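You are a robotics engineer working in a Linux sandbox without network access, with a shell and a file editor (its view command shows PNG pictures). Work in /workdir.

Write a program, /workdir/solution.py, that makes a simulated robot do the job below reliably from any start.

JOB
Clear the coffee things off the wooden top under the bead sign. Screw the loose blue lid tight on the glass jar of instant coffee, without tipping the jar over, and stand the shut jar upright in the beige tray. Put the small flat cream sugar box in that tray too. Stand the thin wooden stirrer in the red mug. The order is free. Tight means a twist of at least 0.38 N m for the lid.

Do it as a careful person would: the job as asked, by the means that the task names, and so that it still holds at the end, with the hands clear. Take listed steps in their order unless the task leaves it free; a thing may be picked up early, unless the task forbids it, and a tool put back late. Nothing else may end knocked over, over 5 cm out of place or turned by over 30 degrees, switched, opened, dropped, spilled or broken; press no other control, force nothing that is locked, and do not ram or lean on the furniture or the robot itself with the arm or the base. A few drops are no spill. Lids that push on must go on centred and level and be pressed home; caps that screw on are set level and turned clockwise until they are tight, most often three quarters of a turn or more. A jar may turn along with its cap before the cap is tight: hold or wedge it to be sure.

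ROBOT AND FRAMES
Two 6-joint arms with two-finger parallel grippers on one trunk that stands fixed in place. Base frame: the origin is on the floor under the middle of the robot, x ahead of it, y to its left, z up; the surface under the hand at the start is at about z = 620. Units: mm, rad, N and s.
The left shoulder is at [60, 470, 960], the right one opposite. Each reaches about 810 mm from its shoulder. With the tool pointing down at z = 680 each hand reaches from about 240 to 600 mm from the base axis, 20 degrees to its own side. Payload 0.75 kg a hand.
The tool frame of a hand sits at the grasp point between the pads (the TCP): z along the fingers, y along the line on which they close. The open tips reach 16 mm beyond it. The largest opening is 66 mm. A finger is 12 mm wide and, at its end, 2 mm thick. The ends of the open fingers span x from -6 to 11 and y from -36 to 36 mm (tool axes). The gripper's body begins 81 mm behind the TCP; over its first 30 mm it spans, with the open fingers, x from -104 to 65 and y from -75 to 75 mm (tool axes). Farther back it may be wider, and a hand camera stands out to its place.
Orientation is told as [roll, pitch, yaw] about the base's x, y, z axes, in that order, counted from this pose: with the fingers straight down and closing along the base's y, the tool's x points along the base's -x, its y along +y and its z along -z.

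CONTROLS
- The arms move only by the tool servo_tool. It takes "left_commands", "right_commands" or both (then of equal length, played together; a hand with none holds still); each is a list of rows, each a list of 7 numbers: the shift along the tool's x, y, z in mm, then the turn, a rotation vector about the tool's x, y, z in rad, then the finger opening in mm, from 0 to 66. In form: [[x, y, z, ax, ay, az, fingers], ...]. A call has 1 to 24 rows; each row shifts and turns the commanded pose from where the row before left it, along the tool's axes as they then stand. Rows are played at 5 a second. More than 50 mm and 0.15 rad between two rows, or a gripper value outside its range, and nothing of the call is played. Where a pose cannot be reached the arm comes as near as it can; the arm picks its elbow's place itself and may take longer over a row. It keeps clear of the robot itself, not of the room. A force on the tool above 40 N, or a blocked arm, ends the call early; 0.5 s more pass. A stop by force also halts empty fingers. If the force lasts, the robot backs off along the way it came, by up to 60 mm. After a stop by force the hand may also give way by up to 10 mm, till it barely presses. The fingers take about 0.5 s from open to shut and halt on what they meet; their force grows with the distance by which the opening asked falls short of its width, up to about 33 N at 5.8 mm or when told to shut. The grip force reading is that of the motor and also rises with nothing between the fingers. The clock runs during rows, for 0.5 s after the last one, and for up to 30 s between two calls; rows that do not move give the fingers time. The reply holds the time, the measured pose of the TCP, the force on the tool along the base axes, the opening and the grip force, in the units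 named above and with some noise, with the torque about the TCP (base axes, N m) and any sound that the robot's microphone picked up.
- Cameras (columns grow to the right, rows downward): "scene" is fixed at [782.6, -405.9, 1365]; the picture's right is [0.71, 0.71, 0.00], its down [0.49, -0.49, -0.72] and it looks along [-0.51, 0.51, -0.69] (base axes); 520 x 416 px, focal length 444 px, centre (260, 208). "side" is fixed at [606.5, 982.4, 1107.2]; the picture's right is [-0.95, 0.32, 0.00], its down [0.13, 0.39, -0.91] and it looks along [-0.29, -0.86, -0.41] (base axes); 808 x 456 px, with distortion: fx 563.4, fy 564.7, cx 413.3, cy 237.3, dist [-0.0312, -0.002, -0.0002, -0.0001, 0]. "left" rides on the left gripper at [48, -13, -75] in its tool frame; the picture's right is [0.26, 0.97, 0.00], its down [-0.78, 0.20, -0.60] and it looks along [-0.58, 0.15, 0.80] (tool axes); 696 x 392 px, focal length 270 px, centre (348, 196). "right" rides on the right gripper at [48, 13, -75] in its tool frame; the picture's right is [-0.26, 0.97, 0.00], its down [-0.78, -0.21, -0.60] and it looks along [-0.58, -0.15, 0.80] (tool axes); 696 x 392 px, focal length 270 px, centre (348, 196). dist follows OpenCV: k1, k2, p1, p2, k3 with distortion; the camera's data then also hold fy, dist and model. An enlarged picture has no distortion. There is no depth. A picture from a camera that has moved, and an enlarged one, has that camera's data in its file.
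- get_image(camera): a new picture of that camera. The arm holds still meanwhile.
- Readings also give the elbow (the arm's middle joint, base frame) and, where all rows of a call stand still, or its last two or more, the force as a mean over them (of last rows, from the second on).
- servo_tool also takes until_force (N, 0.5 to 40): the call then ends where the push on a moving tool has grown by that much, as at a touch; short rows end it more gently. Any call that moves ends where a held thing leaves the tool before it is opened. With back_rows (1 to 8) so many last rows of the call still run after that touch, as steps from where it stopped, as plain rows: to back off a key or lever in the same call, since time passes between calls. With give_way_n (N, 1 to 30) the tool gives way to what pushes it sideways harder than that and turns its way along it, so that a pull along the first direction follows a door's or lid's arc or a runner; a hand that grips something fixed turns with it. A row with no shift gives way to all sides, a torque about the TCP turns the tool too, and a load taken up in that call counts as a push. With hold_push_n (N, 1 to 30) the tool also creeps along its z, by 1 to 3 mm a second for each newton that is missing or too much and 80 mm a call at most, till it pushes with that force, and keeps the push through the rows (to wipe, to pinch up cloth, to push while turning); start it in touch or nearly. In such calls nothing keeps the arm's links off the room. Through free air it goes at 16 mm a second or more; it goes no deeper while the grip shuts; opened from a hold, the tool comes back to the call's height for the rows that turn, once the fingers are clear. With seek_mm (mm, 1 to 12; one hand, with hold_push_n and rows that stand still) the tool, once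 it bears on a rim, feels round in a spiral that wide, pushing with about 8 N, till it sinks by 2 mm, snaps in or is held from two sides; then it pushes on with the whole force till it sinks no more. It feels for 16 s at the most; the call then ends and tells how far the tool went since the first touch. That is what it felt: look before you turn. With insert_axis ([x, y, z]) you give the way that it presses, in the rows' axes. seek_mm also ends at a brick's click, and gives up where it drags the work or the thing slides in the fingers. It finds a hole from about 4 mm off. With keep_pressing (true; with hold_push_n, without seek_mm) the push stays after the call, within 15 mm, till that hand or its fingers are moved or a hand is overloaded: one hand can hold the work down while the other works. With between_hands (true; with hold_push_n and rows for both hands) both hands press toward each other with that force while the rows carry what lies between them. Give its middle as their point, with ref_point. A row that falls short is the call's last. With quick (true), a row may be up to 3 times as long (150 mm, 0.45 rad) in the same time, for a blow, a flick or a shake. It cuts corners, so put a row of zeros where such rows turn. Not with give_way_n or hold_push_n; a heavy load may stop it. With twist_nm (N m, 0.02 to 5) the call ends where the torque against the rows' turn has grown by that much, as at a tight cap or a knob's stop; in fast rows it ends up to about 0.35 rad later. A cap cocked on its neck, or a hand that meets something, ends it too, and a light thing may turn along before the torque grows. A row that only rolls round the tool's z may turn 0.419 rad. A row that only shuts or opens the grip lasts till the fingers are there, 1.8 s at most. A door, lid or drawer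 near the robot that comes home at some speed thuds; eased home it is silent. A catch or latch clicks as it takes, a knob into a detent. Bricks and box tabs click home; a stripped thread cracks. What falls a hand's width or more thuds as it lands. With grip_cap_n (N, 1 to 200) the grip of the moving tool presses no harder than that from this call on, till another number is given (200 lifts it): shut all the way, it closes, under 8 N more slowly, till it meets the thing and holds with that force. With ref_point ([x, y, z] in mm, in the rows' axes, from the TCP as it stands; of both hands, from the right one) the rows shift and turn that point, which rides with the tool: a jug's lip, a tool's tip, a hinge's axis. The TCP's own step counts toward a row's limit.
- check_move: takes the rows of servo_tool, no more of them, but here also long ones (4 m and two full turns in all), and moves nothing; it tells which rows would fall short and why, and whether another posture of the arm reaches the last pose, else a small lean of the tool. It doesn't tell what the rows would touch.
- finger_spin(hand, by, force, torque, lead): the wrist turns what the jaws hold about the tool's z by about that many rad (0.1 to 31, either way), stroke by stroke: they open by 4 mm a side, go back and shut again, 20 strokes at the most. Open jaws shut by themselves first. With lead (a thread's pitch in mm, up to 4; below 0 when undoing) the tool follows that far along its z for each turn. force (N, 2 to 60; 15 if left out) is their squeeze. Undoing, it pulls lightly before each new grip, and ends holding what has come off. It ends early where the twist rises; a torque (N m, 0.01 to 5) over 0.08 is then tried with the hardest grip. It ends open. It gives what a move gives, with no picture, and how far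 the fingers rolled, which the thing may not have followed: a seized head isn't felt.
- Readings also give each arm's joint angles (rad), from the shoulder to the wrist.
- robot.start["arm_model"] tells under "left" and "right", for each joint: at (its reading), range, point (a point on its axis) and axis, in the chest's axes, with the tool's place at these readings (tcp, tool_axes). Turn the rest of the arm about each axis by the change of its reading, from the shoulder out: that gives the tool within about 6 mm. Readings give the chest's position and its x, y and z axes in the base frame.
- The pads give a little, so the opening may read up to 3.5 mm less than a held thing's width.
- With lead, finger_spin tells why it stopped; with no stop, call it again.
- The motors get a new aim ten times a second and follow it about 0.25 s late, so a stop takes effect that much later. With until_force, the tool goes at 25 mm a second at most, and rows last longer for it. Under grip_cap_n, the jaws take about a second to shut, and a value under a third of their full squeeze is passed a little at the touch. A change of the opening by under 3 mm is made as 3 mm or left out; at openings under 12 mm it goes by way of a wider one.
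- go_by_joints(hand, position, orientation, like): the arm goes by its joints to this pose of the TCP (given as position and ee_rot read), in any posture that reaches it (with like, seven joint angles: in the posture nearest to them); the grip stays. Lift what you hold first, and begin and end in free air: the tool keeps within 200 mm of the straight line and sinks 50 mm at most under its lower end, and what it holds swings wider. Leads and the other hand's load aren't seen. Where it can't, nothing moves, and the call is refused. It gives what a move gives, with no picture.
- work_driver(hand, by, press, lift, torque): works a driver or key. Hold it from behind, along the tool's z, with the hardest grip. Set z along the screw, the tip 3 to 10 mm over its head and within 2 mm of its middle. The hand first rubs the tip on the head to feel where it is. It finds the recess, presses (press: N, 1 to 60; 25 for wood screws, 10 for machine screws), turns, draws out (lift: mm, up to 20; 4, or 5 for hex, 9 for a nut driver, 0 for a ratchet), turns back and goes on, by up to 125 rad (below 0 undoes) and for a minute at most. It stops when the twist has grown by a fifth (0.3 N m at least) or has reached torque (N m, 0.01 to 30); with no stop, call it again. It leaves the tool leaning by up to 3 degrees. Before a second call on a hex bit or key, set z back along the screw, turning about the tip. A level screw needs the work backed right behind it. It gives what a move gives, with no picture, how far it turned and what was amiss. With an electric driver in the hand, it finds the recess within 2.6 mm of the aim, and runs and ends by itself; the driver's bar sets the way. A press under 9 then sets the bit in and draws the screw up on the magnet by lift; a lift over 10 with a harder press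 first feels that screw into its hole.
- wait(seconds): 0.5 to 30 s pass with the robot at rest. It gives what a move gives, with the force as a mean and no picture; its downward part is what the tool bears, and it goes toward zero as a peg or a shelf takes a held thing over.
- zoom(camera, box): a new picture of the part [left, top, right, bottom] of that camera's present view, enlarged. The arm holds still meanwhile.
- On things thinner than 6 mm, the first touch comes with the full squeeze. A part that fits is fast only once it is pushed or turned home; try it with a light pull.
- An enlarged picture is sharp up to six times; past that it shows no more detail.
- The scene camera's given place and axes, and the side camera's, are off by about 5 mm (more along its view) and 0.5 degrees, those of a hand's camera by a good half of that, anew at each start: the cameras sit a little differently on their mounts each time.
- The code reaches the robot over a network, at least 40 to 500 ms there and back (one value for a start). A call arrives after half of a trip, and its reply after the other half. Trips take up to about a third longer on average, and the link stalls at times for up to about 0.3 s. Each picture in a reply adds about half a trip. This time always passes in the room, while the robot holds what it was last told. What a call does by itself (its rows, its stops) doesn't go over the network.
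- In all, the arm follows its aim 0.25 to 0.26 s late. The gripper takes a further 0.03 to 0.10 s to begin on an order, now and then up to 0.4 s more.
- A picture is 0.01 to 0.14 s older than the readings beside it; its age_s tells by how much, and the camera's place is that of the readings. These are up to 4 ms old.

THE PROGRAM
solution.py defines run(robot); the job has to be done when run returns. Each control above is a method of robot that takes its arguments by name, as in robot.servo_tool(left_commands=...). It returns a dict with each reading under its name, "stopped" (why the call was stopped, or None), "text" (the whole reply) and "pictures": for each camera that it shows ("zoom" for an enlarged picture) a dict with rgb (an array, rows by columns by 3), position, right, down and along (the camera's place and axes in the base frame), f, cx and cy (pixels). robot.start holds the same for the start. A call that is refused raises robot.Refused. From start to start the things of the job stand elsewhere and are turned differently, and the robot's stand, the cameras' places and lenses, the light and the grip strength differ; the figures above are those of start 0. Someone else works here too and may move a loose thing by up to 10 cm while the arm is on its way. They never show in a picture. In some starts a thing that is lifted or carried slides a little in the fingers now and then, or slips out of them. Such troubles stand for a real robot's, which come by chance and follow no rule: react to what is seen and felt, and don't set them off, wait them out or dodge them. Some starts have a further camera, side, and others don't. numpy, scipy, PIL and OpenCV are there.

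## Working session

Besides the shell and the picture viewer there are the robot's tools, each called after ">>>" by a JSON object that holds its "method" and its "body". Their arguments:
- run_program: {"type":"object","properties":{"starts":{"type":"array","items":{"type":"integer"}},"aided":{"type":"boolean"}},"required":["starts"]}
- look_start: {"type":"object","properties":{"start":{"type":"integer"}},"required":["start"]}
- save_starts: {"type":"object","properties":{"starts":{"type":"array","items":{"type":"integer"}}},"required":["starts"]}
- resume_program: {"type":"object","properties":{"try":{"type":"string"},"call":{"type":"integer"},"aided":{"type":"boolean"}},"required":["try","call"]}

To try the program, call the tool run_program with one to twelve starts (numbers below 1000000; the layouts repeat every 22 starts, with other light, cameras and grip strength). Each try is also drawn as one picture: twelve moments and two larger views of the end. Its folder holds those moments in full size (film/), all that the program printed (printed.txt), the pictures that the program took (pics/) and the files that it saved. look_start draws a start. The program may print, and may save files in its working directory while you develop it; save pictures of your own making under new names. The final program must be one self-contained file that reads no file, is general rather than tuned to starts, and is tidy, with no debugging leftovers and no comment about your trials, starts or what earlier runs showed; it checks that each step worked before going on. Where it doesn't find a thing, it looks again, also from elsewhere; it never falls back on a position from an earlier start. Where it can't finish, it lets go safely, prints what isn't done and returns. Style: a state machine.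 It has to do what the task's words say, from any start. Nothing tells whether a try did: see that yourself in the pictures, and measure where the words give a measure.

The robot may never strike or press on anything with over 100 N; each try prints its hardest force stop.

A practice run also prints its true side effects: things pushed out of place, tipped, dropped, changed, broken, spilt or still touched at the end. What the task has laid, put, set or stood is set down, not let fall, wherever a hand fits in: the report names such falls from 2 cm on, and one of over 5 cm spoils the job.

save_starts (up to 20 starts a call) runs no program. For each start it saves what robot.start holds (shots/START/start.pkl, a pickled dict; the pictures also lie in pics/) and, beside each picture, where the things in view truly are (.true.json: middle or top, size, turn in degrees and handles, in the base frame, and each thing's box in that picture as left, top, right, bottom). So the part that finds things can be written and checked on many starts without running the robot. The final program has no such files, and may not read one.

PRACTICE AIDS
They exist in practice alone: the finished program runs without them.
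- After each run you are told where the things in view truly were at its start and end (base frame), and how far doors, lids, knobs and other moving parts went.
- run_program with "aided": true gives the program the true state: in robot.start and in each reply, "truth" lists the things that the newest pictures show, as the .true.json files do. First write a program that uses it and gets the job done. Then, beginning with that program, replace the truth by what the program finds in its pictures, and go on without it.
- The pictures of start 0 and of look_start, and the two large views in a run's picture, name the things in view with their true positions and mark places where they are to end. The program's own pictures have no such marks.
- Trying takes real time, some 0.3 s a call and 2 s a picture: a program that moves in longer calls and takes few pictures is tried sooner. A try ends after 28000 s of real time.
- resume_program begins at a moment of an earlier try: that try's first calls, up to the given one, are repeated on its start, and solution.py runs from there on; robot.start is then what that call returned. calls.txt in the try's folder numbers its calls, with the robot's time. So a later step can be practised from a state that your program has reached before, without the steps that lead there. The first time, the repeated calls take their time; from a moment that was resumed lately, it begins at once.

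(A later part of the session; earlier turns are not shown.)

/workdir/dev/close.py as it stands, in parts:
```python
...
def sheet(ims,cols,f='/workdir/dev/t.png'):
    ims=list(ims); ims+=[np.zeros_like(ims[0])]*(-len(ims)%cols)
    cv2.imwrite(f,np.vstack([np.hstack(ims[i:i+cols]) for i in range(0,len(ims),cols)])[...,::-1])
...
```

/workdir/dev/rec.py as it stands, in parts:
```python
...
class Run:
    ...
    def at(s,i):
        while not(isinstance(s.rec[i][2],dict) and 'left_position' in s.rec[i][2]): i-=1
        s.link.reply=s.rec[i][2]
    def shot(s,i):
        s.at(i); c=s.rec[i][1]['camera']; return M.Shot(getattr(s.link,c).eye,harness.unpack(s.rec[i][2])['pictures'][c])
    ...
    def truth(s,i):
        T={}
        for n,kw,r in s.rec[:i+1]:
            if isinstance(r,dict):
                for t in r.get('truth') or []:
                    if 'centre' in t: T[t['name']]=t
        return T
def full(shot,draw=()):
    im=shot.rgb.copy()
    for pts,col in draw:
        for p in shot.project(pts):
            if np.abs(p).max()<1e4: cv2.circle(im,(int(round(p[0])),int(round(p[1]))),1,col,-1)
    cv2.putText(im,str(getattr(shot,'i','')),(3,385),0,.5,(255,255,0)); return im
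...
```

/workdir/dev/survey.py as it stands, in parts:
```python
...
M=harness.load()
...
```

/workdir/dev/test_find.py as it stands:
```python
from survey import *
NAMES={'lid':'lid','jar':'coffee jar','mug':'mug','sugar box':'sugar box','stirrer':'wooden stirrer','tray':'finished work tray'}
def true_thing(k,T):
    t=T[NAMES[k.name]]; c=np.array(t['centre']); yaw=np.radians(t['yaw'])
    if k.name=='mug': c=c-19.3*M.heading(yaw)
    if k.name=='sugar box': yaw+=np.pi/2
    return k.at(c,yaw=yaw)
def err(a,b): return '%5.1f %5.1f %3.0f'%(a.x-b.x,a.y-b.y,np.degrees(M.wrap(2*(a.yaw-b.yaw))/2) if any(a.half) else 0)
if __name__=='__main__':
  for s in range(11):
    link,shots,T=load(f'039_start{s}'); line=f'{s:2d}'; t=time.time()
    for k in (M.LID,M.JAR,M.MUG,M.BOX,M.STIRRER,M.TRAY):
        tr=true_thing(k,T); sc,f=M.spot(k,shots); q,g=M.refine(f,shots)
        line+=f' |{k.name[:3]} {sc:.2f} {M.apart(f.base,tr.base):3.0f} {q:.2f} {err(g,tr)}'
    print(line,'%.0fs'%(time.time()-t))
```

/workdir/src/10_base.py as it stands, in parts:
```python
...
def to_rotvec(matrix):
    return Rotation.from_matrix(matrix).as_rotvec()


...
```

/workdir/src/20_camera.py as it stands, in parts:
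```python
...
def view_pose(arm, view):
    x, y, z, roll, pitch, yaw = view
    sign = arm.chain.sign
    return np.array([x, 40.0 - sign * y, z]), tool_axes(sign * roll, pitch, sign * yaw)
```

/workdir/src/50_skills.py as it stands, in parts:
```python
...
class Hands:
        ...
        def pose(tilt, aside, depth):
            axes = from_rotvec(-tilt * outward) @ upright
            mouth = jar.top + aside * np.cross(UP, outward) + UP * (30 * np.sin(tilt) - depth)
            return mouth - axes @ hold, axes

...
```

```bash
cd /workdir && cat src/50_skills.py src/60_job.py
```

```text
# ------------------------------------------------------------------------------------------------------ skills

REST = {"left": np.array([300, 400, 960, 0.45, -0.97]), "right": np.array([330, -330, 960, 0.45, 0.85])}
TIGHT = 0.58                        # N m; the twist to reach, well over the 0.38 asked for


def taken_along(chain, stance, before, after):
    """The stance for a thing that stands a little differently than was thought."""
    turn = after.yaw - before.yaw
    pads = after.base + rot_z(turn) @ (stance[:3] - before.base)
    return np.array([*pads, stance[3], stance[4] + turn + chain.azimuth(stance) - chain.azimuth(pads)])


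def turned(pose, centre, angle):
    """A pose after a turn about the upright through centre."""
    return centre + rot_z(angle) @ (pose[0] - centre), rot_z(angle) @ pose[1]


class Hands:
    """What the hands can do with the things as these were last seen.  A skill that fails raises Setback."""

    def __init__(self, link):
        self.link, self.things = link, {}
        self.left, self.right = link.arms
        self.borne = None               # the plan that would put back what a hand has lifted

    def watch(self, *held):
        """Makes sure that the bigger things still stand where they were seen."""
        shots = [arm.shoot() for arm in self.link.arms]
        for name in {JAR.name, MUG.name, TRAY.name} - {thing.name for thing in held}:
            print("   watch", name, np.round(shares(is_wood, shots, core(self.things[name], np.array([0.2, 0.8]) * min(self.things[name].height, 95), 9)), 2), end="")  # DEV
            if has_gone(self.things[name], shots):
                raise Setback(f"the {name} has been moved")

    @staticmethod
    def look_at(thing, shots, span, ways=None):
        quality, seen = refine(thing, shots, span, ways)
        print(f"   look {thing.name} q {quality:.2f} d {(seen.base - thing.base).round(1)} tilt {seen.roll:.3f} {seen.pitch:.3f}")  # DEV
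        if quality < 0.4:
            raise Setback(f"the {thing.name} is not where it was expected")
        return seen

    @staticmethod
    def holds(arm, thing):
        return thing.grip.widths[0] < arm.width() < thing.grip.widths[1]

    def take(self, arm, thing, stance):
        """Grasps a thing after a close look at it; gives the thing as seen and the stance as taken."""
        gate, view = way_in(arm.chain, thing, stance)[:2]
        arm.opening = thing.grip.opening
        arm.go(gate)
        self.watch()
        arm.move(view, rest=1)
        seen = self.look_at(thing, [arm.shoot()], 12)
        stance = taken_along(arm.chain, stance, thing, seen)
        hover, entry = way_in(arm.chain, seen, stance)[2:4]
        arm.move(hover, step=20, rest=1)
        if apart(self.look_at(seen, [arm.shoot()], 8).base, seen.base) > 4:
            raise Setback(f"the {thing.name} has been moved")
        arm.move(entry, step=12)
        arm.settle(arm.chain.pose_of(entry))
        arm.move(stance, step=5, free=False)
        print("   at grasp", (arm.stance() - stance).round(2), arm.reading("force"))  # DEV
        arm.grip(0, thing.grip.force)
        print("   width", arm.width(), arm.reading("grip_force"))  # DEV
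        if not self.holds(arm, thing):
            raise Setback(f"the fingers missed the {thing.name}")
        return seen, stance

    def lift(self, arm, thing, level):
        arm.load = -thing.grip.weight
        stance = arm.stance()
        arm.move(raised(stance, level - stance[2]), step=8 if thing.grip.weight else 25)
        if not self.holds(arm, thing):
            raise Setback(f"the {thing.name} slipped out of the fingers")

    def bring(self, plan):
        """Lifts what the hand holds and takes it to above its place."""
        level = plan.pick[2] + plan.lift
        self.lift(plan.arm, plan.thing, level)
        above = raised(plan.place, level - plan.place[2])
        if level > HIGH:
            plan.arm.go(above)
        else:
            plan.arm.move(above, step=20)
        if not self.holds(plan.arm, plan.thing):
            raise Setback(f"the {plan.thing.name} slipped out of the fingers")

    def set_down(self, arm, thing, stance):
        arm.move(raised(stance, 10), step=18)
        arm.settle(arm.chain.pose_of(raised(stance, 10)), tolerance=2.5, tries=2)
        arm.load = 0.0
        arm.move(raised(stance, 1 if thing.height < 20 else -1), step=3, rest=1, free=False)
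        print("   set down", (arm.stance() - stance).round(2), arm.reading("force"))  # DEV

    def withdraw(self, arm):
        """Lets go, draws the hand back along its fingers, lifts it and sends it to its rest."""
        arm.load = 0.0
        if arm.opening == 0:
            arm.grip(min(arm.width() + 12, OPEN))
        stance = arm.stance()
        if stance[2] < HIGH - 10:
            back = shifted(stance, -45 * arm.pose()[1][:, 2])
            arm.move(back, step=12, free=False)
            arm.move(raised(back, max(0.0, HIGH - back[2])))
        arm.go(REST[arm.side])
        if arm.opening < OPEN:
            arm.grip(OPEN)

    def transfer(self, plan):
        seen, pick = self.take(plan.arm, plan.thing, plan.pick)
        self.borne = Transfer(plan.arm, seen, pick, plan.lift, pick, seen)
        self.bring(plan)
        self.watch(plan.thing)
        self.set_down(plan.arm, plan.thing, plan.place)
        self.watch(plan.thing)
        self.borne = None
        self.withdraw(plan.arm)

    def let_go(self):
        """Puts back what is still held, and brings both hands to rest."""
        plan, self.borne = self.borne, None
        if plan:
            plan.arm.grip(0, plan.thing.grip.force)
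        if plan and self.holds(plan.arm, plan.thing):
            self.bring(plan)
            self.set_down(plan.arm, plan.thing, plan.place)
        for arm in (self.right, self.left):
            self.withdraw(arm)

    # The lid

    def cap(self, plan):
        """Takes the lid, hooks it over the jar's rim and runs it down the thread."""
        arm, jar, lid = self.left, self.things[JAR.name], self.things[LID.name]
        jar = self.measure_jar(arm, jar) if lid.foot <= TRAY_FLOOR else jar
        lid, pick = self.take(arm, lid, plan.pick)
        self.borne = Transfer(arm, lid, pick, 830 - pick[2], pick, lid)
        self.lift(arm, lid, 830)
        arm.move(np.array([jar.x, jar.y, 830, 0, 2.65]), step=25, rest=1)
        self.watch()
        hold = self.measure_hold(arm)
        self.hook(arm, jar, hold)
        self.watch()
        self.borne = None
        self.run_down(arm, hold)
        self.withdraw(arm)

    def measure_jar(self, arm, jar):
        """The jar as close looks at its rim from two sides show it."""
        shots = []
        for swing in (0.0, 1.6):
            view = np.array([jar.x, jar.y, HIGH, 0, swing])
            arm.go(shifted(view, -22 * arm.chain.forward_of(view)))
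            shots.append(arm.shoot())
        return self.look_at(jar, shots, 12)

    def measure_hold(self, arm):
        """The middle of the held lid's mouth, in the tool's axes."""
        shot = arm.shoot()
        position, axes = arm.pose()
        mouth = position + (PAD + LID.grip.height) * axes[:, 2]
        lid = LID.at(mouth, foot=mouth[2])
        lid = self.look_at(lid, [shot], 9, in_space(lid, shot))
        print("   hold", (axes.T @ (lid.base - position)).round(1))  # DEV
        if np.linalg.norm(lid.base - mouth) > 7:
            raise Setback("the lid has slid in the fingers")
        return axes.T @ (lid.base - position)

    @staticmethod
    def hook(arm, jar, hold):
        """Dips one edge of the lid beside the rim, draws it against the neck and levels the lid over the neck."""
        outward = heading(arm.chain.azimuth(jar.base))
        upright = arm.chain.pose_of(arm.stance() * [1, 1, 1, 0, 1])[1]

        def pose(tilt, aside, depth):
            axes = from_rotvec(-tilt * outward) @ upright
            mouth = jar.top + aside * np.cross(UP, outward) + UP * (30 * np.sin(tilt) - depth)
            return mouth - axes @ hold, axes

        arm.line(pose(0.25, 7, -3), step=12)
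        arm.settle(pose(0.25, 7, -3))
        dip = [(0.25, 7, depth) for depth in (0, 3, 5)]
        draw = [(0.25, aside, 5) for aside in np.linspace(7, -4, 6)]
        flatten = [(0.25 * (1 - part), -4, 5 + 2 * part) for part in np.linspace(0, 1, 8)]
        arm.follow([pose(*step) for step in dip + draw + flatten], free=False)
        arm.follow([pose(0, *step) for step in ((-2, 8), (0, 10), (0, 13), (0, 16), (0, 19))], rest=1, free=False)
        position, axes = arm.pose()
        depth = jar.top[2] - (position + axes @ hold)[2]
        print("   hooked depth %.1f" % depth, (position - pose(0, 0, 19)[0]).round(1), arm.reading("force"))  # DEV
        if depth < 15:
            raise Setback("the lid did not go over the neck")

    @staticmethod
    def run_down(arm, hold):
        """Presses the lid down and turns it till the jar turns along."""
        start = arm.pose()
        centre = start[0] + start[1] @ hold
        arm.press([start] * 3, (5, 10, 15))
        print("   pressed", (arm.pose()[0] - start[0]).round(1), arm.reading("force"))  # DEV
        poses = [turned((start[0] - UP * min(3.0, 0.64 * angle), start[1]), centre, -angle)
                 for angle in np.linspace(0.1, 4.7, 40)]
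        stopped = arm.press(poses, 15)
        print("   run down", (arm.pose()[0] - poses[-1][0]).round(1), arm.reading("force"), arm.reading("ft_torque"), (arm.joints() - arm.chain.inverse(poses[-1]) - arm.lead).round(3))  # DEV
        if stopped:
            raise Setback(f"the left arm was stopped: {stopped}")
        arm.press([poses[-1]] * 2, (7, 0))

    def tighten(self, plan):
        """Holds the lid, wedges the jar with the other hand and turns the lid till the twist says that it is tight."""
        gate, near, _, _ = way_to_wedge(self.right.chain, self.things[JAR.name])
        self.right.go(gate)
        jar, pick = self.take(self.left, self.things[JAR.name], plan.pick)
        try:
            wedge = self.wedge(jar)
            self.twist(jar, pick, wedge)
        finally:
            self.right.load = 0.0
            self.right.move(*way_to_wedge(self.right.chain, jar)[:1:-1], step=6, free=False)
            self.right.move(near, gate, step=20)
        self.withdraw(self.right)
        self.withdraw(self.left)

    def wedge(self, jar):
        """Sets the right hand's open fingers on the jar's shoulder, clear of the lid, and gives that pose."""
        arm = self.right
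        _, near, entry, astride = way_to_wedge(arm.chain, jar)
        close = shifted(entry, 20 * arm.chain.forward_of(entry))
        arm.move(near, entry, step=15, rest=1)
        print("   right sees", (refine(jar, [arm.shoot()], 6, np.eye(6)[:3])[1].base - jar.base).round(1))  # DEV
        arm.move(close, step=7)
        arm.settle(arm.chain.pose_of(close), tolerance=0.7)
        print("   close", (arm.stance() - close).round(1), arm.reading("force"))  # DEV
        arm.move(astride, step=5, free=False)
        print("   astride", (arm.stance() - astride).round(1), arm.reading("force"))  # DEV
        arm.move(raised(astride, -6), step=2, free=False)
        print("   down", (arm.stance() - astride).round(1), arm.reading("force"))  # DEV
        return arm.chain.pose_of(raised(astride, -6))

    def twist(self, jar, pick, wedge):
        """Turns the lid, stroke by stroke, till the twist has stopped it twice running."""
        left, stops = self.left, 0
        for _ in range(14):
            start = left.pose()
            left.press([start] * 3, (6, 12, 18))
            stopped = self.right.press([wedge] * 3, (4, 8, 12), rest=1)
            print("   wedged", (self.right.pose()[0] - wedge[0]).round(1), self.right.reading("force"), stopped)  # DEV
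            turn = [turned(start, jar.base, -0.02 * row) for row in range(1, 9 if stops else 25)]
            stopped = stopped or left.press(turn, 18, twist_nm=TIGHT)
            print("   twist %.3f" % (pick[4] - left.stance()[4]), left.reading("ft_torque"), self.right.reading("force"), (stopped or "")[:50])  # DEV
            if stopped and "torque" not in stopped:
                raise Setback(f"tightening was stopped: {stopped}")
            stops = stops + 1 if stopped else 0
            if stops == 2:
                return
            if not stopped:
                left.press([left.pose()], 0)
                left.grip(OPEN)
                left.move(pick, free=False)
                left.grip(0)
        raise Setback("the lid does not get tight")


# ----------------------------------------------------------------------------------------------- state machine

MAX_DEV = 5  # DEV
class Job:
    """The state machine.  Each state is a method that returns the next state, or None at the end."""
    TRIES = 7                           # for each kind of step
    SETBACKS = 25                       # in all

    def __init__(self, robot):
        self.link = Link(robot)
        self.hands = Hands(self.link)
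        self.things = {}
        self.calibrated = False
        self.tight = False
        self.plan = None
        self.tries = Counter()

    def run(self):
        state = self.calibrate
        while state:
            try:
                state = state()
            except Setback as setback:
                print(f"Setback: {setback}.")
                self.tries[Setback] += 1
                if self.tries[Setback] > MAX_DEV: return  # DEV
                state = self.recover if self.tries[Setback] <= self.SETBACKS else self.give_up

    def photograph(self, views):
        shots = []
        for number, view in enumerate(views):
            for arm in self.link.arms:
                if number == 0:
                    arm.jump(view_pose(arm, view))
                arm.line(view_pose(arm, view), rest=1)
            shots += [arm.shoot() for arm in self.link.arms]
        return shots

    def recognise(self, shots):
        """Finds the things in the shots and tells whether it found them all."""
        tray = locate(TRAY, shots)
        jar, mug = locate(JAR, shots, tray), locate(MUG, shots)
        lid = (jar and find_lid_on(jar, shots)) or locate(LID, shots, tray)
        shut = bool(jar and lid and jar.foot + 130 < lid.foot < jar.foot + 149)
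        if mug and holds_stirrer(mug, shots):
            stirrer = STIRRER.at(mug.base, foot=MUG_FLOOR)
        else:
            stirrer = locate(STIRRER, shots, tray)
        if shut:
            jar, lid = SHUT_JAR.at(lid.base, foot=jar.foot), None
        found = [tray, jar, mug, mug and find_handle(mug, shots), lid, locate(BOX, shots, tray), stirrer]
        self.things = self.hands.things = {thing.name: thing for thing in found if thing}
        return len(self.things) + shut == len(found)

    def undone(self):
        """The parts of the job that the last look did not show to be done."""
        def is_at(thing, foot):
            return thing.name in self.things and self.things[thing.name].foot == foot

        parts = {"screw the lid tight": self.tight and LID.name not in self.things,
                 "stand the jar in the tray": is_at(JAR, TRAY_FLOOR),
                 "put the sugar box in the tray": is_at(BOX, TRAY_FLOOR),
                 "stand the stirrer in the mug": is_at(STIRRER, MUG_FLOOR)}
        return [part for part, done in parts.items() if not done]

    def choices(self):
        """The kinds of step that are due, each with a margin to plan it with, the most welcome first."""
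        things = self.things
        if not {JAR.name, MUG.name, TRAY.name} <= set(things):
            return
        box_due = BOX.name in things and things[BOX.name].foot != TRAY_FLOOR
        shut = things[JAR.name].height == SHUT_JAR.height
        if box_due:
            yield from itertools.product([Planner.box_to_tray], MARGINS[:2])
        if not (shut and self.tight) and (shut or LID.name in things):
            yield from itertools.product([Planner.lid_to_jar], MARGINS)
        elif shut and things[JAR.name].foot != TRAY_FLOOR:
            yield from itertools.product([Planner.jar_to_tray], MARGINS)
        if box_due:
            yield from itertools.product([Planner.box_relay, Planner.box_to_tray], MARGINS)
        if STIRRER.name in things and things[STIRRER.name].foot != MUG_FLOOR:
            yield from itertools.product([Planner.stirrer_to_mug], MARGINS)

    # The states

    def calibrate(self):
        shots = self.photograph(VIEWS)
        for arm in self.link.arms:
            learn_look(arm.eye, [shot for shot in shots if shot.eye is arm.eye])
        if Calibration(self.link.arms, shots).apply() < 0.6:
            raise Setback("the pictures do not fit together")
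        self.calibrated = True
        return self.decide if self.recognise(shots) else self.survey

    def survey(self):
        """Looks at the top again, and from further places as long as a thing is missing."""
        shots = []
        for views in (VIEWS[:4], VIEWS[4:]):
            shots += self.photograph(views)
            if self.recognise(shots):
                break
        return self.decide

    def decide(self):
        for arm in self.link.arms:
            arm.go(REST[arm.side])
        for step, margin in self.choices():
            self.plan = self.tries[step] < self.TRIES and step(Planner(self.link, self.things, margin))
            if self.plan:
                print("STEP", self.link.reply["time_s"], step.__name__, margin, type(self.plan).__name__, self.plan.pick.round(2), *([self.plan.arm.side, self.plan.thing.name, self.plan.lift, self.plan.place.round(2)] if isinstance(self.plan, Transfer) else []))  # DEV
                self.tries[step] += 1
                return {Transfer: self.transfer, Capping: self.cap, Tightening: self.tighten}[type(self.plan)]
        return self.finish

    def transfer(self):
        self.hands.transfer(self.plan)
        return self.survey

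    def cap(self):
        self.tight = False
        self.hands.cap(self.plan)
        return self.survey

    def tighten(self):
        self.hands.tighten(self.plan)
        self.tight = True
        return self.survey

    def recover(self):
        self.hands.let_go()
        return self.survey if self.calibrated else self.calibrate

    def give_up(self):
        with contextlib.suppress(Setback):
            self.hands.let_go()
        return self.finish

    def finish(self):
        undone = self.undone()
        print("Not done: " + "; ".join(undone) + "." if undone else "The job is done.")


def run(robot):
    Job(robot).run()
```

```bash
cd /workdir; cat dev/harness.py; cat dev/rec.py; cat dev/edit.py; ls dev; ls runs | tail -20
```

```text
"""Records (and replays) the robot's replies while the real program runs."""
import pickle, cv2, numpy as np, os, glob, time
def pack(r):
    r=dict(r)
    if r.get('pictures'): r['pictures']={k:{**p,'rgb':cv2.imencode('.png',p['rgb'])[1]} for k,p in r['pictures'].items()}
    return r
def unpack(r):
    r=dict(r)
    if r.get('pictures'): r['pictures']={k:{**p,'rgb':cv2.imdecode(p['rgb'],1)} for k,p in r['pictures'].items()}
    return r
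def records(run):
    out=[]
    for f in sorted(glob.glob(f'/workdir/runs/{run}/rec*.pkl')):
        with open(f,'rb') as fh:
            while True:
                try: out.append(pickle.load(fh))
                except EOFError: break
    return out
class EndOfRecord(BaseException): pass
class Robot:
    class Refused(Exception): pass
    def __init__(s,live=None,src=None,upto=None,verbose=False):
        s.live=live; s.old=records(src) if src else []; s.n=0; s.verbose=verbose; s.truth={}; s.size=0
        if live is not None: s.Refused=live.Refused
        if upto is not None: s.old=s.old[:upto+1]
        s.start=unpack(s.old[0][2]) if s.old else live.start
        s.note(s.start); s.keep(s.old[0] if s.old else ('start',{},pack(s.start)))
    def note(s,r):
        for t in r.get('truth') or []:
            if 'centre' in t: s.truth[t['name']]=t
    def keep(s,rec):
        if s.live is None: return
        b=pickle.dumps(rec); s.size+=len(b)
        with open('rec%02d.pkl'%(s.size//30e6),'ab') as f: f.write(b)
    def __getattr__(s,name):
        def call(**kw):
            s.n+=1
            if s.n<len(s.old):
                rec=s.old[s.n]
                if rec[0]!=name: raise RuntimeError(f'replay diverges at {s.n}: {rec[0]} vs {name}')
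            elif s.live is None: raise EndOfRecord
            else:
                try: rec=(name,kw,pack(getattr(s.live,name)(**kw)))
                except s.Refused as e: rec=(name,kw,str(e))
            s.keep(rec)
            if isinstance(rec[2],str): raise s.Refused(rec[2])
            r=unpack(rec[2]); s.note(r); r.pop('truth',None); return r
        return call
def build():
    src=''.join(open(f).read() for f in sorted(glob.glob('/workdir/src/*.py')))
    return src
def load():
    import types, sys, linecache
    src=build(); m=types.ModuleType('main'); sys.modules['main']=m
    linecache.cache['main.py']=(len(src),None,src.splitlines(True),'main.py')
    exec(compile(src,'main.py','exec'),m.__dict__); return m
def main(robot,src=None,upto=None):
    """Runs the program with its prints going to log.txt; only setbacks and the end are shown."""
    import contextlib, traceback
    cv2.setNumThreads(1); np.set_printoptions(suppress=True,linewidth=200); open('main.py','w').write(build())
    with open('log.txt','w',buffering=1) as f, contextlib.redirect_stdout(f):
        try: load().run(Robot(robot,src,upto))
        except Exception: traceback.print_exc(file=f)
    import resource; open('mem.txt','w').write(str(resource.getrusage(0)))
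    lines=open('log.txt').read().splitlines()
    for l in lines[:-1]:
        if 'Setback' in l: print(l[l.index('Setback'):][:110])
    print(lines[-1][:200])
from close import *
from test_find import NAMES
class Run:
    def __init__(s,run):
        s.link,s.survey,_=load(run); s.rec=harness.records(run)
    def at(s,i):
        while not(isinstance(s.rec[i][2],dict) and 'left_position' in s.rec[i][2]): i-=1
        s.link.reply=s.rec[i][2]
    def shot(s,i):
        s.at(i); c=s.rec[i][1]['camera']; return M.Shot(getattr(s.link,c).eye,harness.unpack(s.rec[i][2])['pictures'][c])
    def shots(s,a,b):
        out=[]; t=0
        for i,(n,kw,r) in enumerate(s.rec):
            if isinstance(r,dict) and 'time_s' in r: t=r['time_s']
            if n=='get_image' and a<=t<=b: out.append(s.shot(i)); out[-1].i=i
        return out
    def truth(s,i):
        T={}
        for n,kw,r in s.rec[:i+1]:
            if isinstance(r,dict):
                for t in r.get('truth') or []:
                    if 'centre' in t: T[t['name']]=t
        return T
def full(shot,draw=()):
    im=shot.rgb.copy()
    for pts,col in draw:
        for p in shot.project(pts):
            if np.abs(p).max()<1e4: cv2.circle(im,(int(round(p[0])),int(round(p[1]))),1,col,-1)
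    cv2.putText(im,str(getattr(shot,'i','')),(3,385),0,.5,(255,255,0)); return im
if __name__=='__main__':
    import sys
    R=Run(sys.argv[1]); S=R.shots(float(sys.argv[2]),float(sys.argv[3])); print([s.i for s in S]); k=float(sys.argv[4]) if sys.argv[4:] else 1
    sheet([cv2.resize(full(s),None,fx=k,fy=k,interpolation=cv2.INTER_AREA) for s in S],int(2/k))
def sub(p,*pairs):
    p='/workdir/src/'+p; s=open(p).read()
    for a,b in pairs:
        if isinstance(a,tuple): a=s[s.index(a[0]):s.index(a[1],s.index(a[0])) if a[1] else None]
        assert a in s,(p,a); s=s.replace(a,b)
    open(p,'w').write(s)
__pycache__
arm.py
calib.py
calls.py
close.py
colours.py
edit.py
fit.py
fit2.py
fmt.sh
harness.py
last.sh
layouts.py
lib.py
log.sh
m_scene0.png
m_scene1.png
mont.py
plot.py
rec.py
sfm.py
survey.py
t.png
t0.png
t1.py
t_cal4.py
t_close2.py
t_fit.py
t_hold.py
t_ov.py
t_plan.py
t_prior.py
t_prior2.py
t_prior3.py
t_prof.py
t_rec.py
t_rim.py
t_rim2.py
t_tight.py
t_tips.py
t_tray.py
test_find.py
trace.py
truth.py
040_start2
040_start3
040_start4
040_start5
041_start2
042_start2
043_start2
043_start3
043_start4
044_start0
044_start1
044_start10
044_start11
044_start15
044_start3
044_start5
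044_start6
044_start7
044_start8
044_start9
```

```bash
cd /workdir && cat dev/t_rec.py dev/fmt.sh dev/close.py dev/survey.py dev/t_tight.py dev/trace.py dev/log.sh dev/t_plan.py; cat solution.py
```

```text
from close import *
for s in range(11):
    link,shots,T=load(f'039_start{s}'); J=M.Job.__new__(M.Job); J.hands=M.Hands(link); t=time.time()
    ok=J.recognise(shots[:8]); print(s,ok,'%.0fs'%(time.time()-t),'handle err %.0f'%np.degrees(M.wrap(J.things['handle'].yaw-np.radians(T['mug']['yaw']))), [round(M.apart(J.things[k.name].base,true_thing(k,T).base)) if k.name in J.things else None for k in KINDS])
grep -v '^  *left \[\|^  *right \[\|pairs' | awk '{printf "%s", $0; if ($0 ~ /^[0-9]/) print ""}' | sed 's/score //g; s/quality //g; s/\[[ 0-9.-]*\]\([ 0-9]\)/ \1/g; s/   */ /g; s/ 620 / /g; s/None, //g; s/, None//g'
from survey import *
import cv2, truth as TR
from test_find import true_thing, err
KINDS=(M.LID,M.JAR,M.MUG,M.BOX,M.STIRRER,M.TRAY)
def later_shots(run,link,skip=16):
    out=[]; n=0
    for i,(name,kw,r) in enumerate(harness.records(run)):
        if name not in('get_image','zoom','start') and not isinstance(r,str): link.reply=r
        if name in('get_image',) and kw['camera'] in('left','right'):
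            n+=1
            if n>skip:
                arm=getattr(link,kw['camera']); out.append((i,M.Shot(arm.eye,harness.unpack(r)['pictures'][kw['camera']])))
    return out
def crop(shot,point,half=70,zoom=4,draw=()):
    c=shot.project(np.array(point)); x0,y0=int(c[0])-half,int(c[1])-half
    A=np.array([[zoom,0,-(x0)*zoom+ (zoom-1)/2],[0,zoom,-(y0)*zoom+(zoom-1)/2]],float)
    im=cv2.warpAffine(shot.rgb,A,(2*half*zoom,2*half*zoom),flags=cv2.INTER_CUBIC)
    for pts,col in draw:
        for p in shot.project(pts)@A[:,:2].T+A[:,2]:
            if np.abs(p).max()<1e4: cv2.circle(im,(int(round(p[0])),int(round(p[1]))),1,col,-1)
    return im
def sheet(ims,cols,f='/workdir/dev/t.png'):
    ims=list(ims); ims+=[np.zeros_like(ims[0])]*(-len(ims)%cols)
    cv2.imwrite(f,np.vstack([np.hstack(ims[i:i+cols]) for i in range(0,len(ims),cols)])[...,::-1])
def world(run):
    link,shots,T=load(run); T=T or TR.load(int(run.split('start')[1])%22)[1]; f=f'/workdir/runs/{run}/W.pkl'
    if not os.path.exists(f): pickle.dump({k.name:(t.x,t.y,t.yaw) for k in KINDS for t in [M.refine(M.spot(k,shots)[1],shots)[1]]},open(f,'wb'))
    P=pickle.load(open(f,'rb')); W={k.name:k.at(P[k.name],yaw=P[k.name][2]) for k in KINDS}
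    return link,shots,T,W
if __name__=='__main__':
    ims=[]
    for s in range(6):
        run=f'040_start{s}'; link,shots,T,W=world(run); L=later_shots(run,link)
        j=W['jar']; sh=L[2][1]
        print(s,[ (k.name[:3],err(W[k.name],true_thing(k,T))) for k in KINDS[:5]])
        ims.append(crop(sh,j.base+[0,0,130],half=75,zoom=3,draw=[(j.ring(163,-10)[::2],(0,255,0)),(j.ring(111)[::2],(255,0,0))]))
    sheet(ims,3)
import sys; sys.path.insert(0,'/workdir/dev')
import harness, numpy as np, pickle, os, time
np.set_printoptions(precision=2,suppress=True,linewidth=200)
M=harness.load()
def load(run,fresh=False):
    robot=harness.Robot(None,run); link=M.Link(robot); shots=[]
    for n,kw,r in robot.old[1:]:
        robot.note(r)
        if n=='get_image': shots.append(M.Shot(getattr(link,kw['camera']).eye,harness.unpack(r)['pictures'][kw['camera']]))
        else: link.reply=r
        if len(shots)==16: break
    for arm in link.arms: M.learn_look(arm.eye,[s for s in shots if s.eye is arm.eye])
    f=f'/workdir/runs/{run}/cal.pkl'
    if fresh or not os.path.exists(f):
        t=time.time(); C=M.Calibration(link.arms,shots); share=C.apply(); print(run,'pairs',len(C.pairs),'share %.2f'%share,'t %.1f'%(time.time()-t))
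        for a in link.arms: print('   ',a.side,(a.chain.offset*1e3).round(1),(a.chain.shoulder-a.stated.shoulder).round(1),(a.chain.stand[:2,2]*1e3).round(0),a.eye.error[:3].round(1),(a.eye.error[3:]*1e3).round(1))
        pickle.dump(C.unknowns,open(f,'wb'))
    for arm,p in zip(link.arms,pickle.load(open(f,'rb')).reshape(2,-1)): arm.chain,arm.eye.error=M.Chain(arm.side,p[:11]),p[11:]
    return link,shots,robot.truth
if __name__=='__main__':
    for s in range(11): load(f'039_start{s}',True)
import sys; sys.path.insert(0,'/workdir/dev')
import harness, numpy as np
for run in sys.argv[1:]:
    T={}; out=[]; prev=None; rel0=None; n_=0
    for i,(n,kw,r) in enumerate(harness.records(run)):
        if not isinstance(r,dict): continue
        old=dict(T)
        for x in r.get('truth') or []:
            if 'centre' in x: T[x['name']]=x
        if 'twist_nm' in kw:
            w=lambda a:(a+180)%360-180
            rel=lambda T:T['lid']['yaw']-T['coffee jar']['yaw']
            st='S' if r['stopped'] and 'torque' in r['stopped'] else '-'
            dl=w(rel(old)-rel(T)); dj=w(old['coffee jar']['yaw']-T['coffee jar']['yaw'])
            out.append(f"{'| ' if prev is None or i-prev>12 else ''}{st}{dl:.0f}/{dj:.0f}"); prev=i
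    print(run,' '.join(out).replace(' -0/2',' .').replace(' -1/2',' .'))
"""trace.py RUN t0 t1 name...: calls with the true places of the named things"""
import sys; sys.path.insert(0,'/workdir/dev')
import harness, numpy as np
run,a,b=sys.argv[1],float(sys.argv[2]),float(sys.argv[3]); t=0; last={}
for i,(n,kw,r) in enumerate(harness.records(run)):
    if isinstance(r,dict) and 'time_s' in r: t=r['time_s']
    ch=''
    if isinstance(r,dict):
        for x in r.get('truth') or []:
            if 'centre' in x and any(k in x['name'] for k in sys.argv[4:]):
                v=(x['centre'],x.get('yaw'),x.get('tilt'))
                if last.get(x['name'])!=v: ch+=f" {x['name']} {v}"
                last[x['name']]=v
    if a<=t<=b:
        side=kw.get('camera') or kw.get('hand') or next((k[:-9] for k in kw if k.endswith('_commands')),'left')
        if n=='get_image' or isinstance(r,str): print(i,t,n,side,r if isinstance(r,str) else '',ch)
        elif n!='start': print(i,t,n[:5],side,len(kw.get(side+'_commands',[])),r[side+'_position'],r[side+'_force'],r[side+'_grip_width'],(r['stopped'] or '')[:100],ch)
#!/bin/bash
# log.sh run [from] [lines]: the printed log without the survey lines
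grep -v 'score\|lid on jar\|in mug' /workdir/runs/$1/log.txt | sed 's/watch [a-z]* \[[0 .]*\]//g; s/ tilt 0.000 0.000//; s/  */ /g' | tail -n +${2:-1} | head -${3:-60} | cut -c1-220
from survey import *
import truth, types, sys
from test_find import true_thing
link=M.Link(harness.Robot(None,'039_start0'))
def world(s):
    d,T=truth.load(s)
    if 'finished work tray' not in T: T['finished work tray']=dict(centre=[420,350,640],yaw=20)
    W={k.name:true_thing(k,T) for k in (M.LID,M.JAR,M.MUG,M.BOX,M.STIRRER,M.TRAY)}
    m=W['mug']; W['handle']=M.HANDLE.at(m.base+57*M.heading(m.yaw),yaw=m.yaw)
    return W
def show(p): return f'{p.arm.side[0]} {p.thing.name[:3]} l{p.pick[3]:.1f} h{p.lift:.0f}'
def play(W):
    J=M.Job.__new__(M.Job); J.things=W; J.tight=False; out=[]
    for i in range(12):
        for step,m in J.choices():
            p=step(M.Planner(link,W,m))
            if p: break
        else: break
        if isinstance(p,M.Transfer): out.append(f'{m:.0f} '+show(p)); W[p.thing.name]=p.target
        elif isinstance(p,M.Capping): out.append(f'{m:.0f} cap'); W.pop('lid'); W['jar']=M.SHUT_JAR.at(W['jar'].base)
        else: J.tight=True
    return out,J.undone()
if __name__=='__main__':
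  for s in (map(int,sys.argv[1:]) if sys.argv[1:] else range(22)):
    t=time.time(); out,undone=play(world(s))
    print(s,' | '.join(out),undone or '','%.0fs'%(time.time()-t),flush=True)
import sys; sys.path.insert(0,'/workdir/dev')
import harness
def run(robot):
    harness.main(robot)
```

View /workdir/start0/pics/000_scene.png

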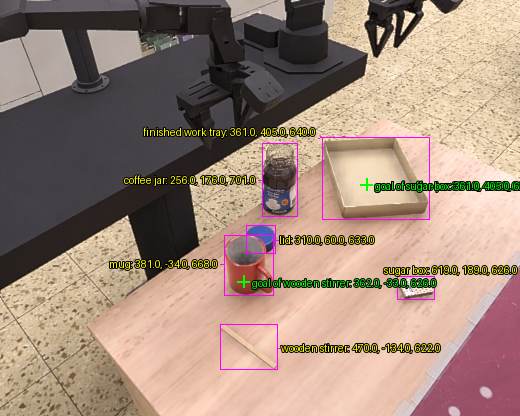

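```bash
cd /workdir/dev && cat test_find.py | head -40; cat > surveys.py <<'EOF'
"""All surveys (groups of 8 or 16 shots at the VIEWS) of recorded runs, with the truth at that time."""
from rec import *
def groups(R):
    out=[]; cur=[]
    for i,(n,kw,r) in enumerate(R.rec):
        if n!='get_image' or isinstance(r,str): continue
        R.at(i); arm=getattr(R.link,kw['camera']); p=arm.pose()
        d=[np.linalg.norm(p[0]-M.view_pose(arm,v)[0])+100*np.linalg.norm(M.to_rotvec(p[1].T@M.view_pose(arm,v)[1])) for v in M.VIEWS]
        k=int(np.argmin(d))
        if d[k]>40: continue
        if k==0 and kw['camera']=='left':
            cur=[]; out.append(cur)
        cur.append(i)
    return [g for g in out if len(g)>=8]
if __name__=='__main__':
    for run in sys.argv[1:]:
        R=Run(run)
        for g in groups(R):
            T=R.truth(g[-1]); R.at(g[0])
            print(run,g[0],len(g),R.link.reply['time_s'],' '.join(f"{n.split()[-1]}{np.round(t['centre']).astype(int).tolist()}".replace(' ','') for n,t in T.items() if n in NAMES.values()))
EOF
python surveys.py 044_start1 044_start7 044_start10
```

```text
from survey import *
NAMES={'lid':'lid','jar':'coffee jar','mug':'mug','sugar box':'sugar box','stirrer':'wooden stirrer','tray':'finished work tray'}
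def true_thing(k,T):
    t=T[NAMES[k.name]]; c=np.array(t['centre']); yaw=np.radians(t['yaw'])
    if k.name=='mug': c=c-19.3*M.heading(yaw)
    if k.name=='sugar box': yaw+=np.pi/2
    return k.at(c,yaw=yaw)
def err(a,b): return '%5.1f %5.1f %3.0f'%(a.x-b.x,a.y-b.y,np.degrees(M.wrap(2*(a.yaw-b.yaw))/2) if any(a.half) else 0)
if __name__=='__main__':
  for s in range(11):
    link,shots,T=load(f'039_start{s}'); line=f'{s:2d}'; t=time.time()
    for k in (M.LID,M.JAR,M.MUG,M.BOX,M.STIRRER,M.TRAY):
        tr=true_thing(k,T); sc,f=M.spot(k,shots); q,g=M.refine(f,shots)
        line+=f' |{k.name[:3]} {sc:.2f} {M.apart(f.base,tr.base):3.0f} {q:.2f} {err(g,tr)}'
    print(line,'%.0fs'%(time.time()-t))
044_start1 pairs 10623 share 0.83 t 7.4
    left [-25.4  -1.2   0.9  50.1  48.8  46.8] [0.7 1.6 0.4] [1. 2.] [-1.4  0.5  0.5] [ 0.7 -0.1 -0.8]
    right [ 3.8 -2.6  1.1 24.8 -8.2 28.8] [-0.7 -1.6 -0.3] [ 1. -3.] [-1.6 -3.5  4.3] [ 1.8 -1.1  0.9]
044_start1 5 16 5.1 jar[311,96,701] stirrer[384,-304,622] box[445,-9,626] lid[310,-40,633] mug[561,-66,668] tray[365,383,640]
044_start1 65 8 95.4 jar[383,97,701] stirrer[384,-304,622] box[445,-9,626] lid[310,-40,633] mug[561,-66,668] tray[365,383,640]
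044_start1 111 8 161.9 jar[383,97,701] stirrer[384,-304,622] box[445,-9,626] lid[475,181,633] mug[561,-66,668] tray[365,383,640]
044_start1 168 16 256.6 jar[383,101,701] stirrer[384,-304,622] box[445,-9,626] lid[383,101,774] mug[561,-66,668] tray[365,383,640]
044_start1 243 16 377.4 jar[384,102,701] stirrer[384,-304,622] box[445,-9,626] lid[384,102,774] mug[561,-66,668] tray[365,383,640]
044_start1 306 8 468.9 jar[328,425,705] stirrer[384,-304,622] box[445,-9,626] lid[328,425,778] mug[561,-66,668] tray[365,383,640]
044_start1 355 8 541.2 jar[328,425,705] stirrer[384,-304,622] box[404,335,630] lid[328,425,778] mug[561,-66,668] tray[365,383,640]
044_start1 391 16 591.3 jar[328,425,705] stirrer[366,-229,622] box[404,335,630] lid[328,425,778] mug[561,-66,668] tray[365,383,640]
044_start1 463 16 696.6 jar[328,425,705] stirrer[559,-55,688] box[404,335,630] lid[328,425,778] mug[561,-66,668] tray[365,383,640]
044_start7 pairs 10599 share 0.85 t 7.6
    left [  4.   -0.    5.9 -15.1  12.   51.3] [-0.5  1.5  0.5] [-3. -1.] [-4.2 -0.3  0.7] [-2.9 -0.2 -0.6]
    right [-19.    4.9   2.6  65.4  17.8   5.5] [ 0.5 -1.5  0.2] [-7. -6.] [ 0.4 -2.2  2.4] [2.9 2.7 0.4]
044_start7 5 16 4.5 jar[359,121,701] stirrer[363,-198,622] box[559,120,626] tray[455,340,640] lid[360,10,633] mug[482,-164,668]
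044_start7 64 8 82.6 jar[359,121,701] stirrer[363,-198,622] box[457,273,630] tray[455,340,640] lid[360,10,633] mug[482,-164,668]
044_start7 110 8 132.2 jar[382,109,701] stirrer[363,-198,622] box[457,273,630] tray[455,340,640] lid[360,10,633] mug[482,-164,668]
044_start7 157 8 184.1 jar[382,109,701] stirrer[363,-198,622] box[457,273,630] tray[455,340,640] lid[311,2,633] mug[482,-164,668]
044_start7 213 8 255.9 jar[377,110,701] stirrer[363,-198,622] box[457,273,630] tray[455,340,640] lid[377,110,774] mug[482,-164,668]
044_start7 341 8 465.6 jar[381,119,701] stirrer[363,-198,622] box[457,273,630] tray[455,340,640] lid[381,119,774] mug[482,-164,668]
044_start7 492 16 735.1 jar[383,124,701] stirrer[363,-198,622] box[457,273,630] tray[455,340,640] lid[383,124,774] mug[482,-164,668]
044_start7 583 16 855.0 jar[385,128,701] stirrer[363,-198,622] box[457,273,630] tray[455,340,640] lid[385,128,773] mug[482,-164,668]
044_start7 646 16 933.1 jar[460,396,705] stirrer[363,-198,622] box[457,273,630] tray[455,340,640] lid[460,396,777] mug[482,-164,668]
044_start10 pairs 9571 share 0.86 t 6.6
    left [  6.3  -4.8   0.6 -43.7   9.4  23.2] [ 0.7 -2.2  1.7] [ 7. -1.] [ 1.2 -0.4 -0.4] [-4.4  0.6 -0.3]
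    right [ 34.    0.4  -0.3 -77.  -32.8 -93.6] [-0.7  2.2  1.5] [1. 3.] [0.9 3.5 2.1] [ 1.9 -0.4 -1.9]
044_start10 5 16 5.5 jar[447,-24,701] stirrer[393,-355,622] box[541,-117,626] lid[310,-140,633] mug[612,-245,668] tray[452,247,640]
044_start10 72 8 107.1 jar[451,-28,701] stirrer[393,-355,622] box[541,-117,626] lid[310,-140,633] mug[612,-245,668] tray[452,247,640]
044_start10 123 8 177.5 jar[453,-34,702] stirrer[393,-355,622] box[541,-117,626] lid[310,-140,633] mug[612,-245,668] tray[452,247,640]
044_start10 171 8 242.8 jar[362,86,701] stirrer[393,-355,622] box[541,-117,626] lid[310,-140,633] mug[612,-245,668] tray[452,247,640]
044_start10 216 8 304.8 jar[362,86,701] stirrer[393,-355,622] box[541,-117,626] lid[301,-12,633] mug[612,-245,668] tray[452,247,640]
044_start10 273 8 393.6 jar[361,91,701] stirrer[393,-355,622] box[541,-117,626] lid[361,91,774] mug[612,-245,668] tray[452,247,640]
044_start10 344 8 506.4 jar[361,90,701] stirrer[393,-355,622] box[541,-117,626] lid[361,90,773] mug[612,-245,668] tray[452,247,640]
044_start10 389 16 569.3 jar[424,307,705] stirrer[393,-355,622] box[541,-117,626] lid[424,307,777] mug[612,-245,668] tray[452,247,640]
```

```bash
cd /workdir/dev && rm -f t.png && python - <<'EOF'
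from surveys import *
R=Run('044_start7')
g=[g for g in groups(R) if g[0]==646][0]
S=[R.shot(i) for i in g[:8]]
sheet([cv2.resize(full(s),None,fx=.75,fy=.75,interpolation=cv2.INTER_AREA) for s in S],2)
EOF
```

```text
(no output)
```

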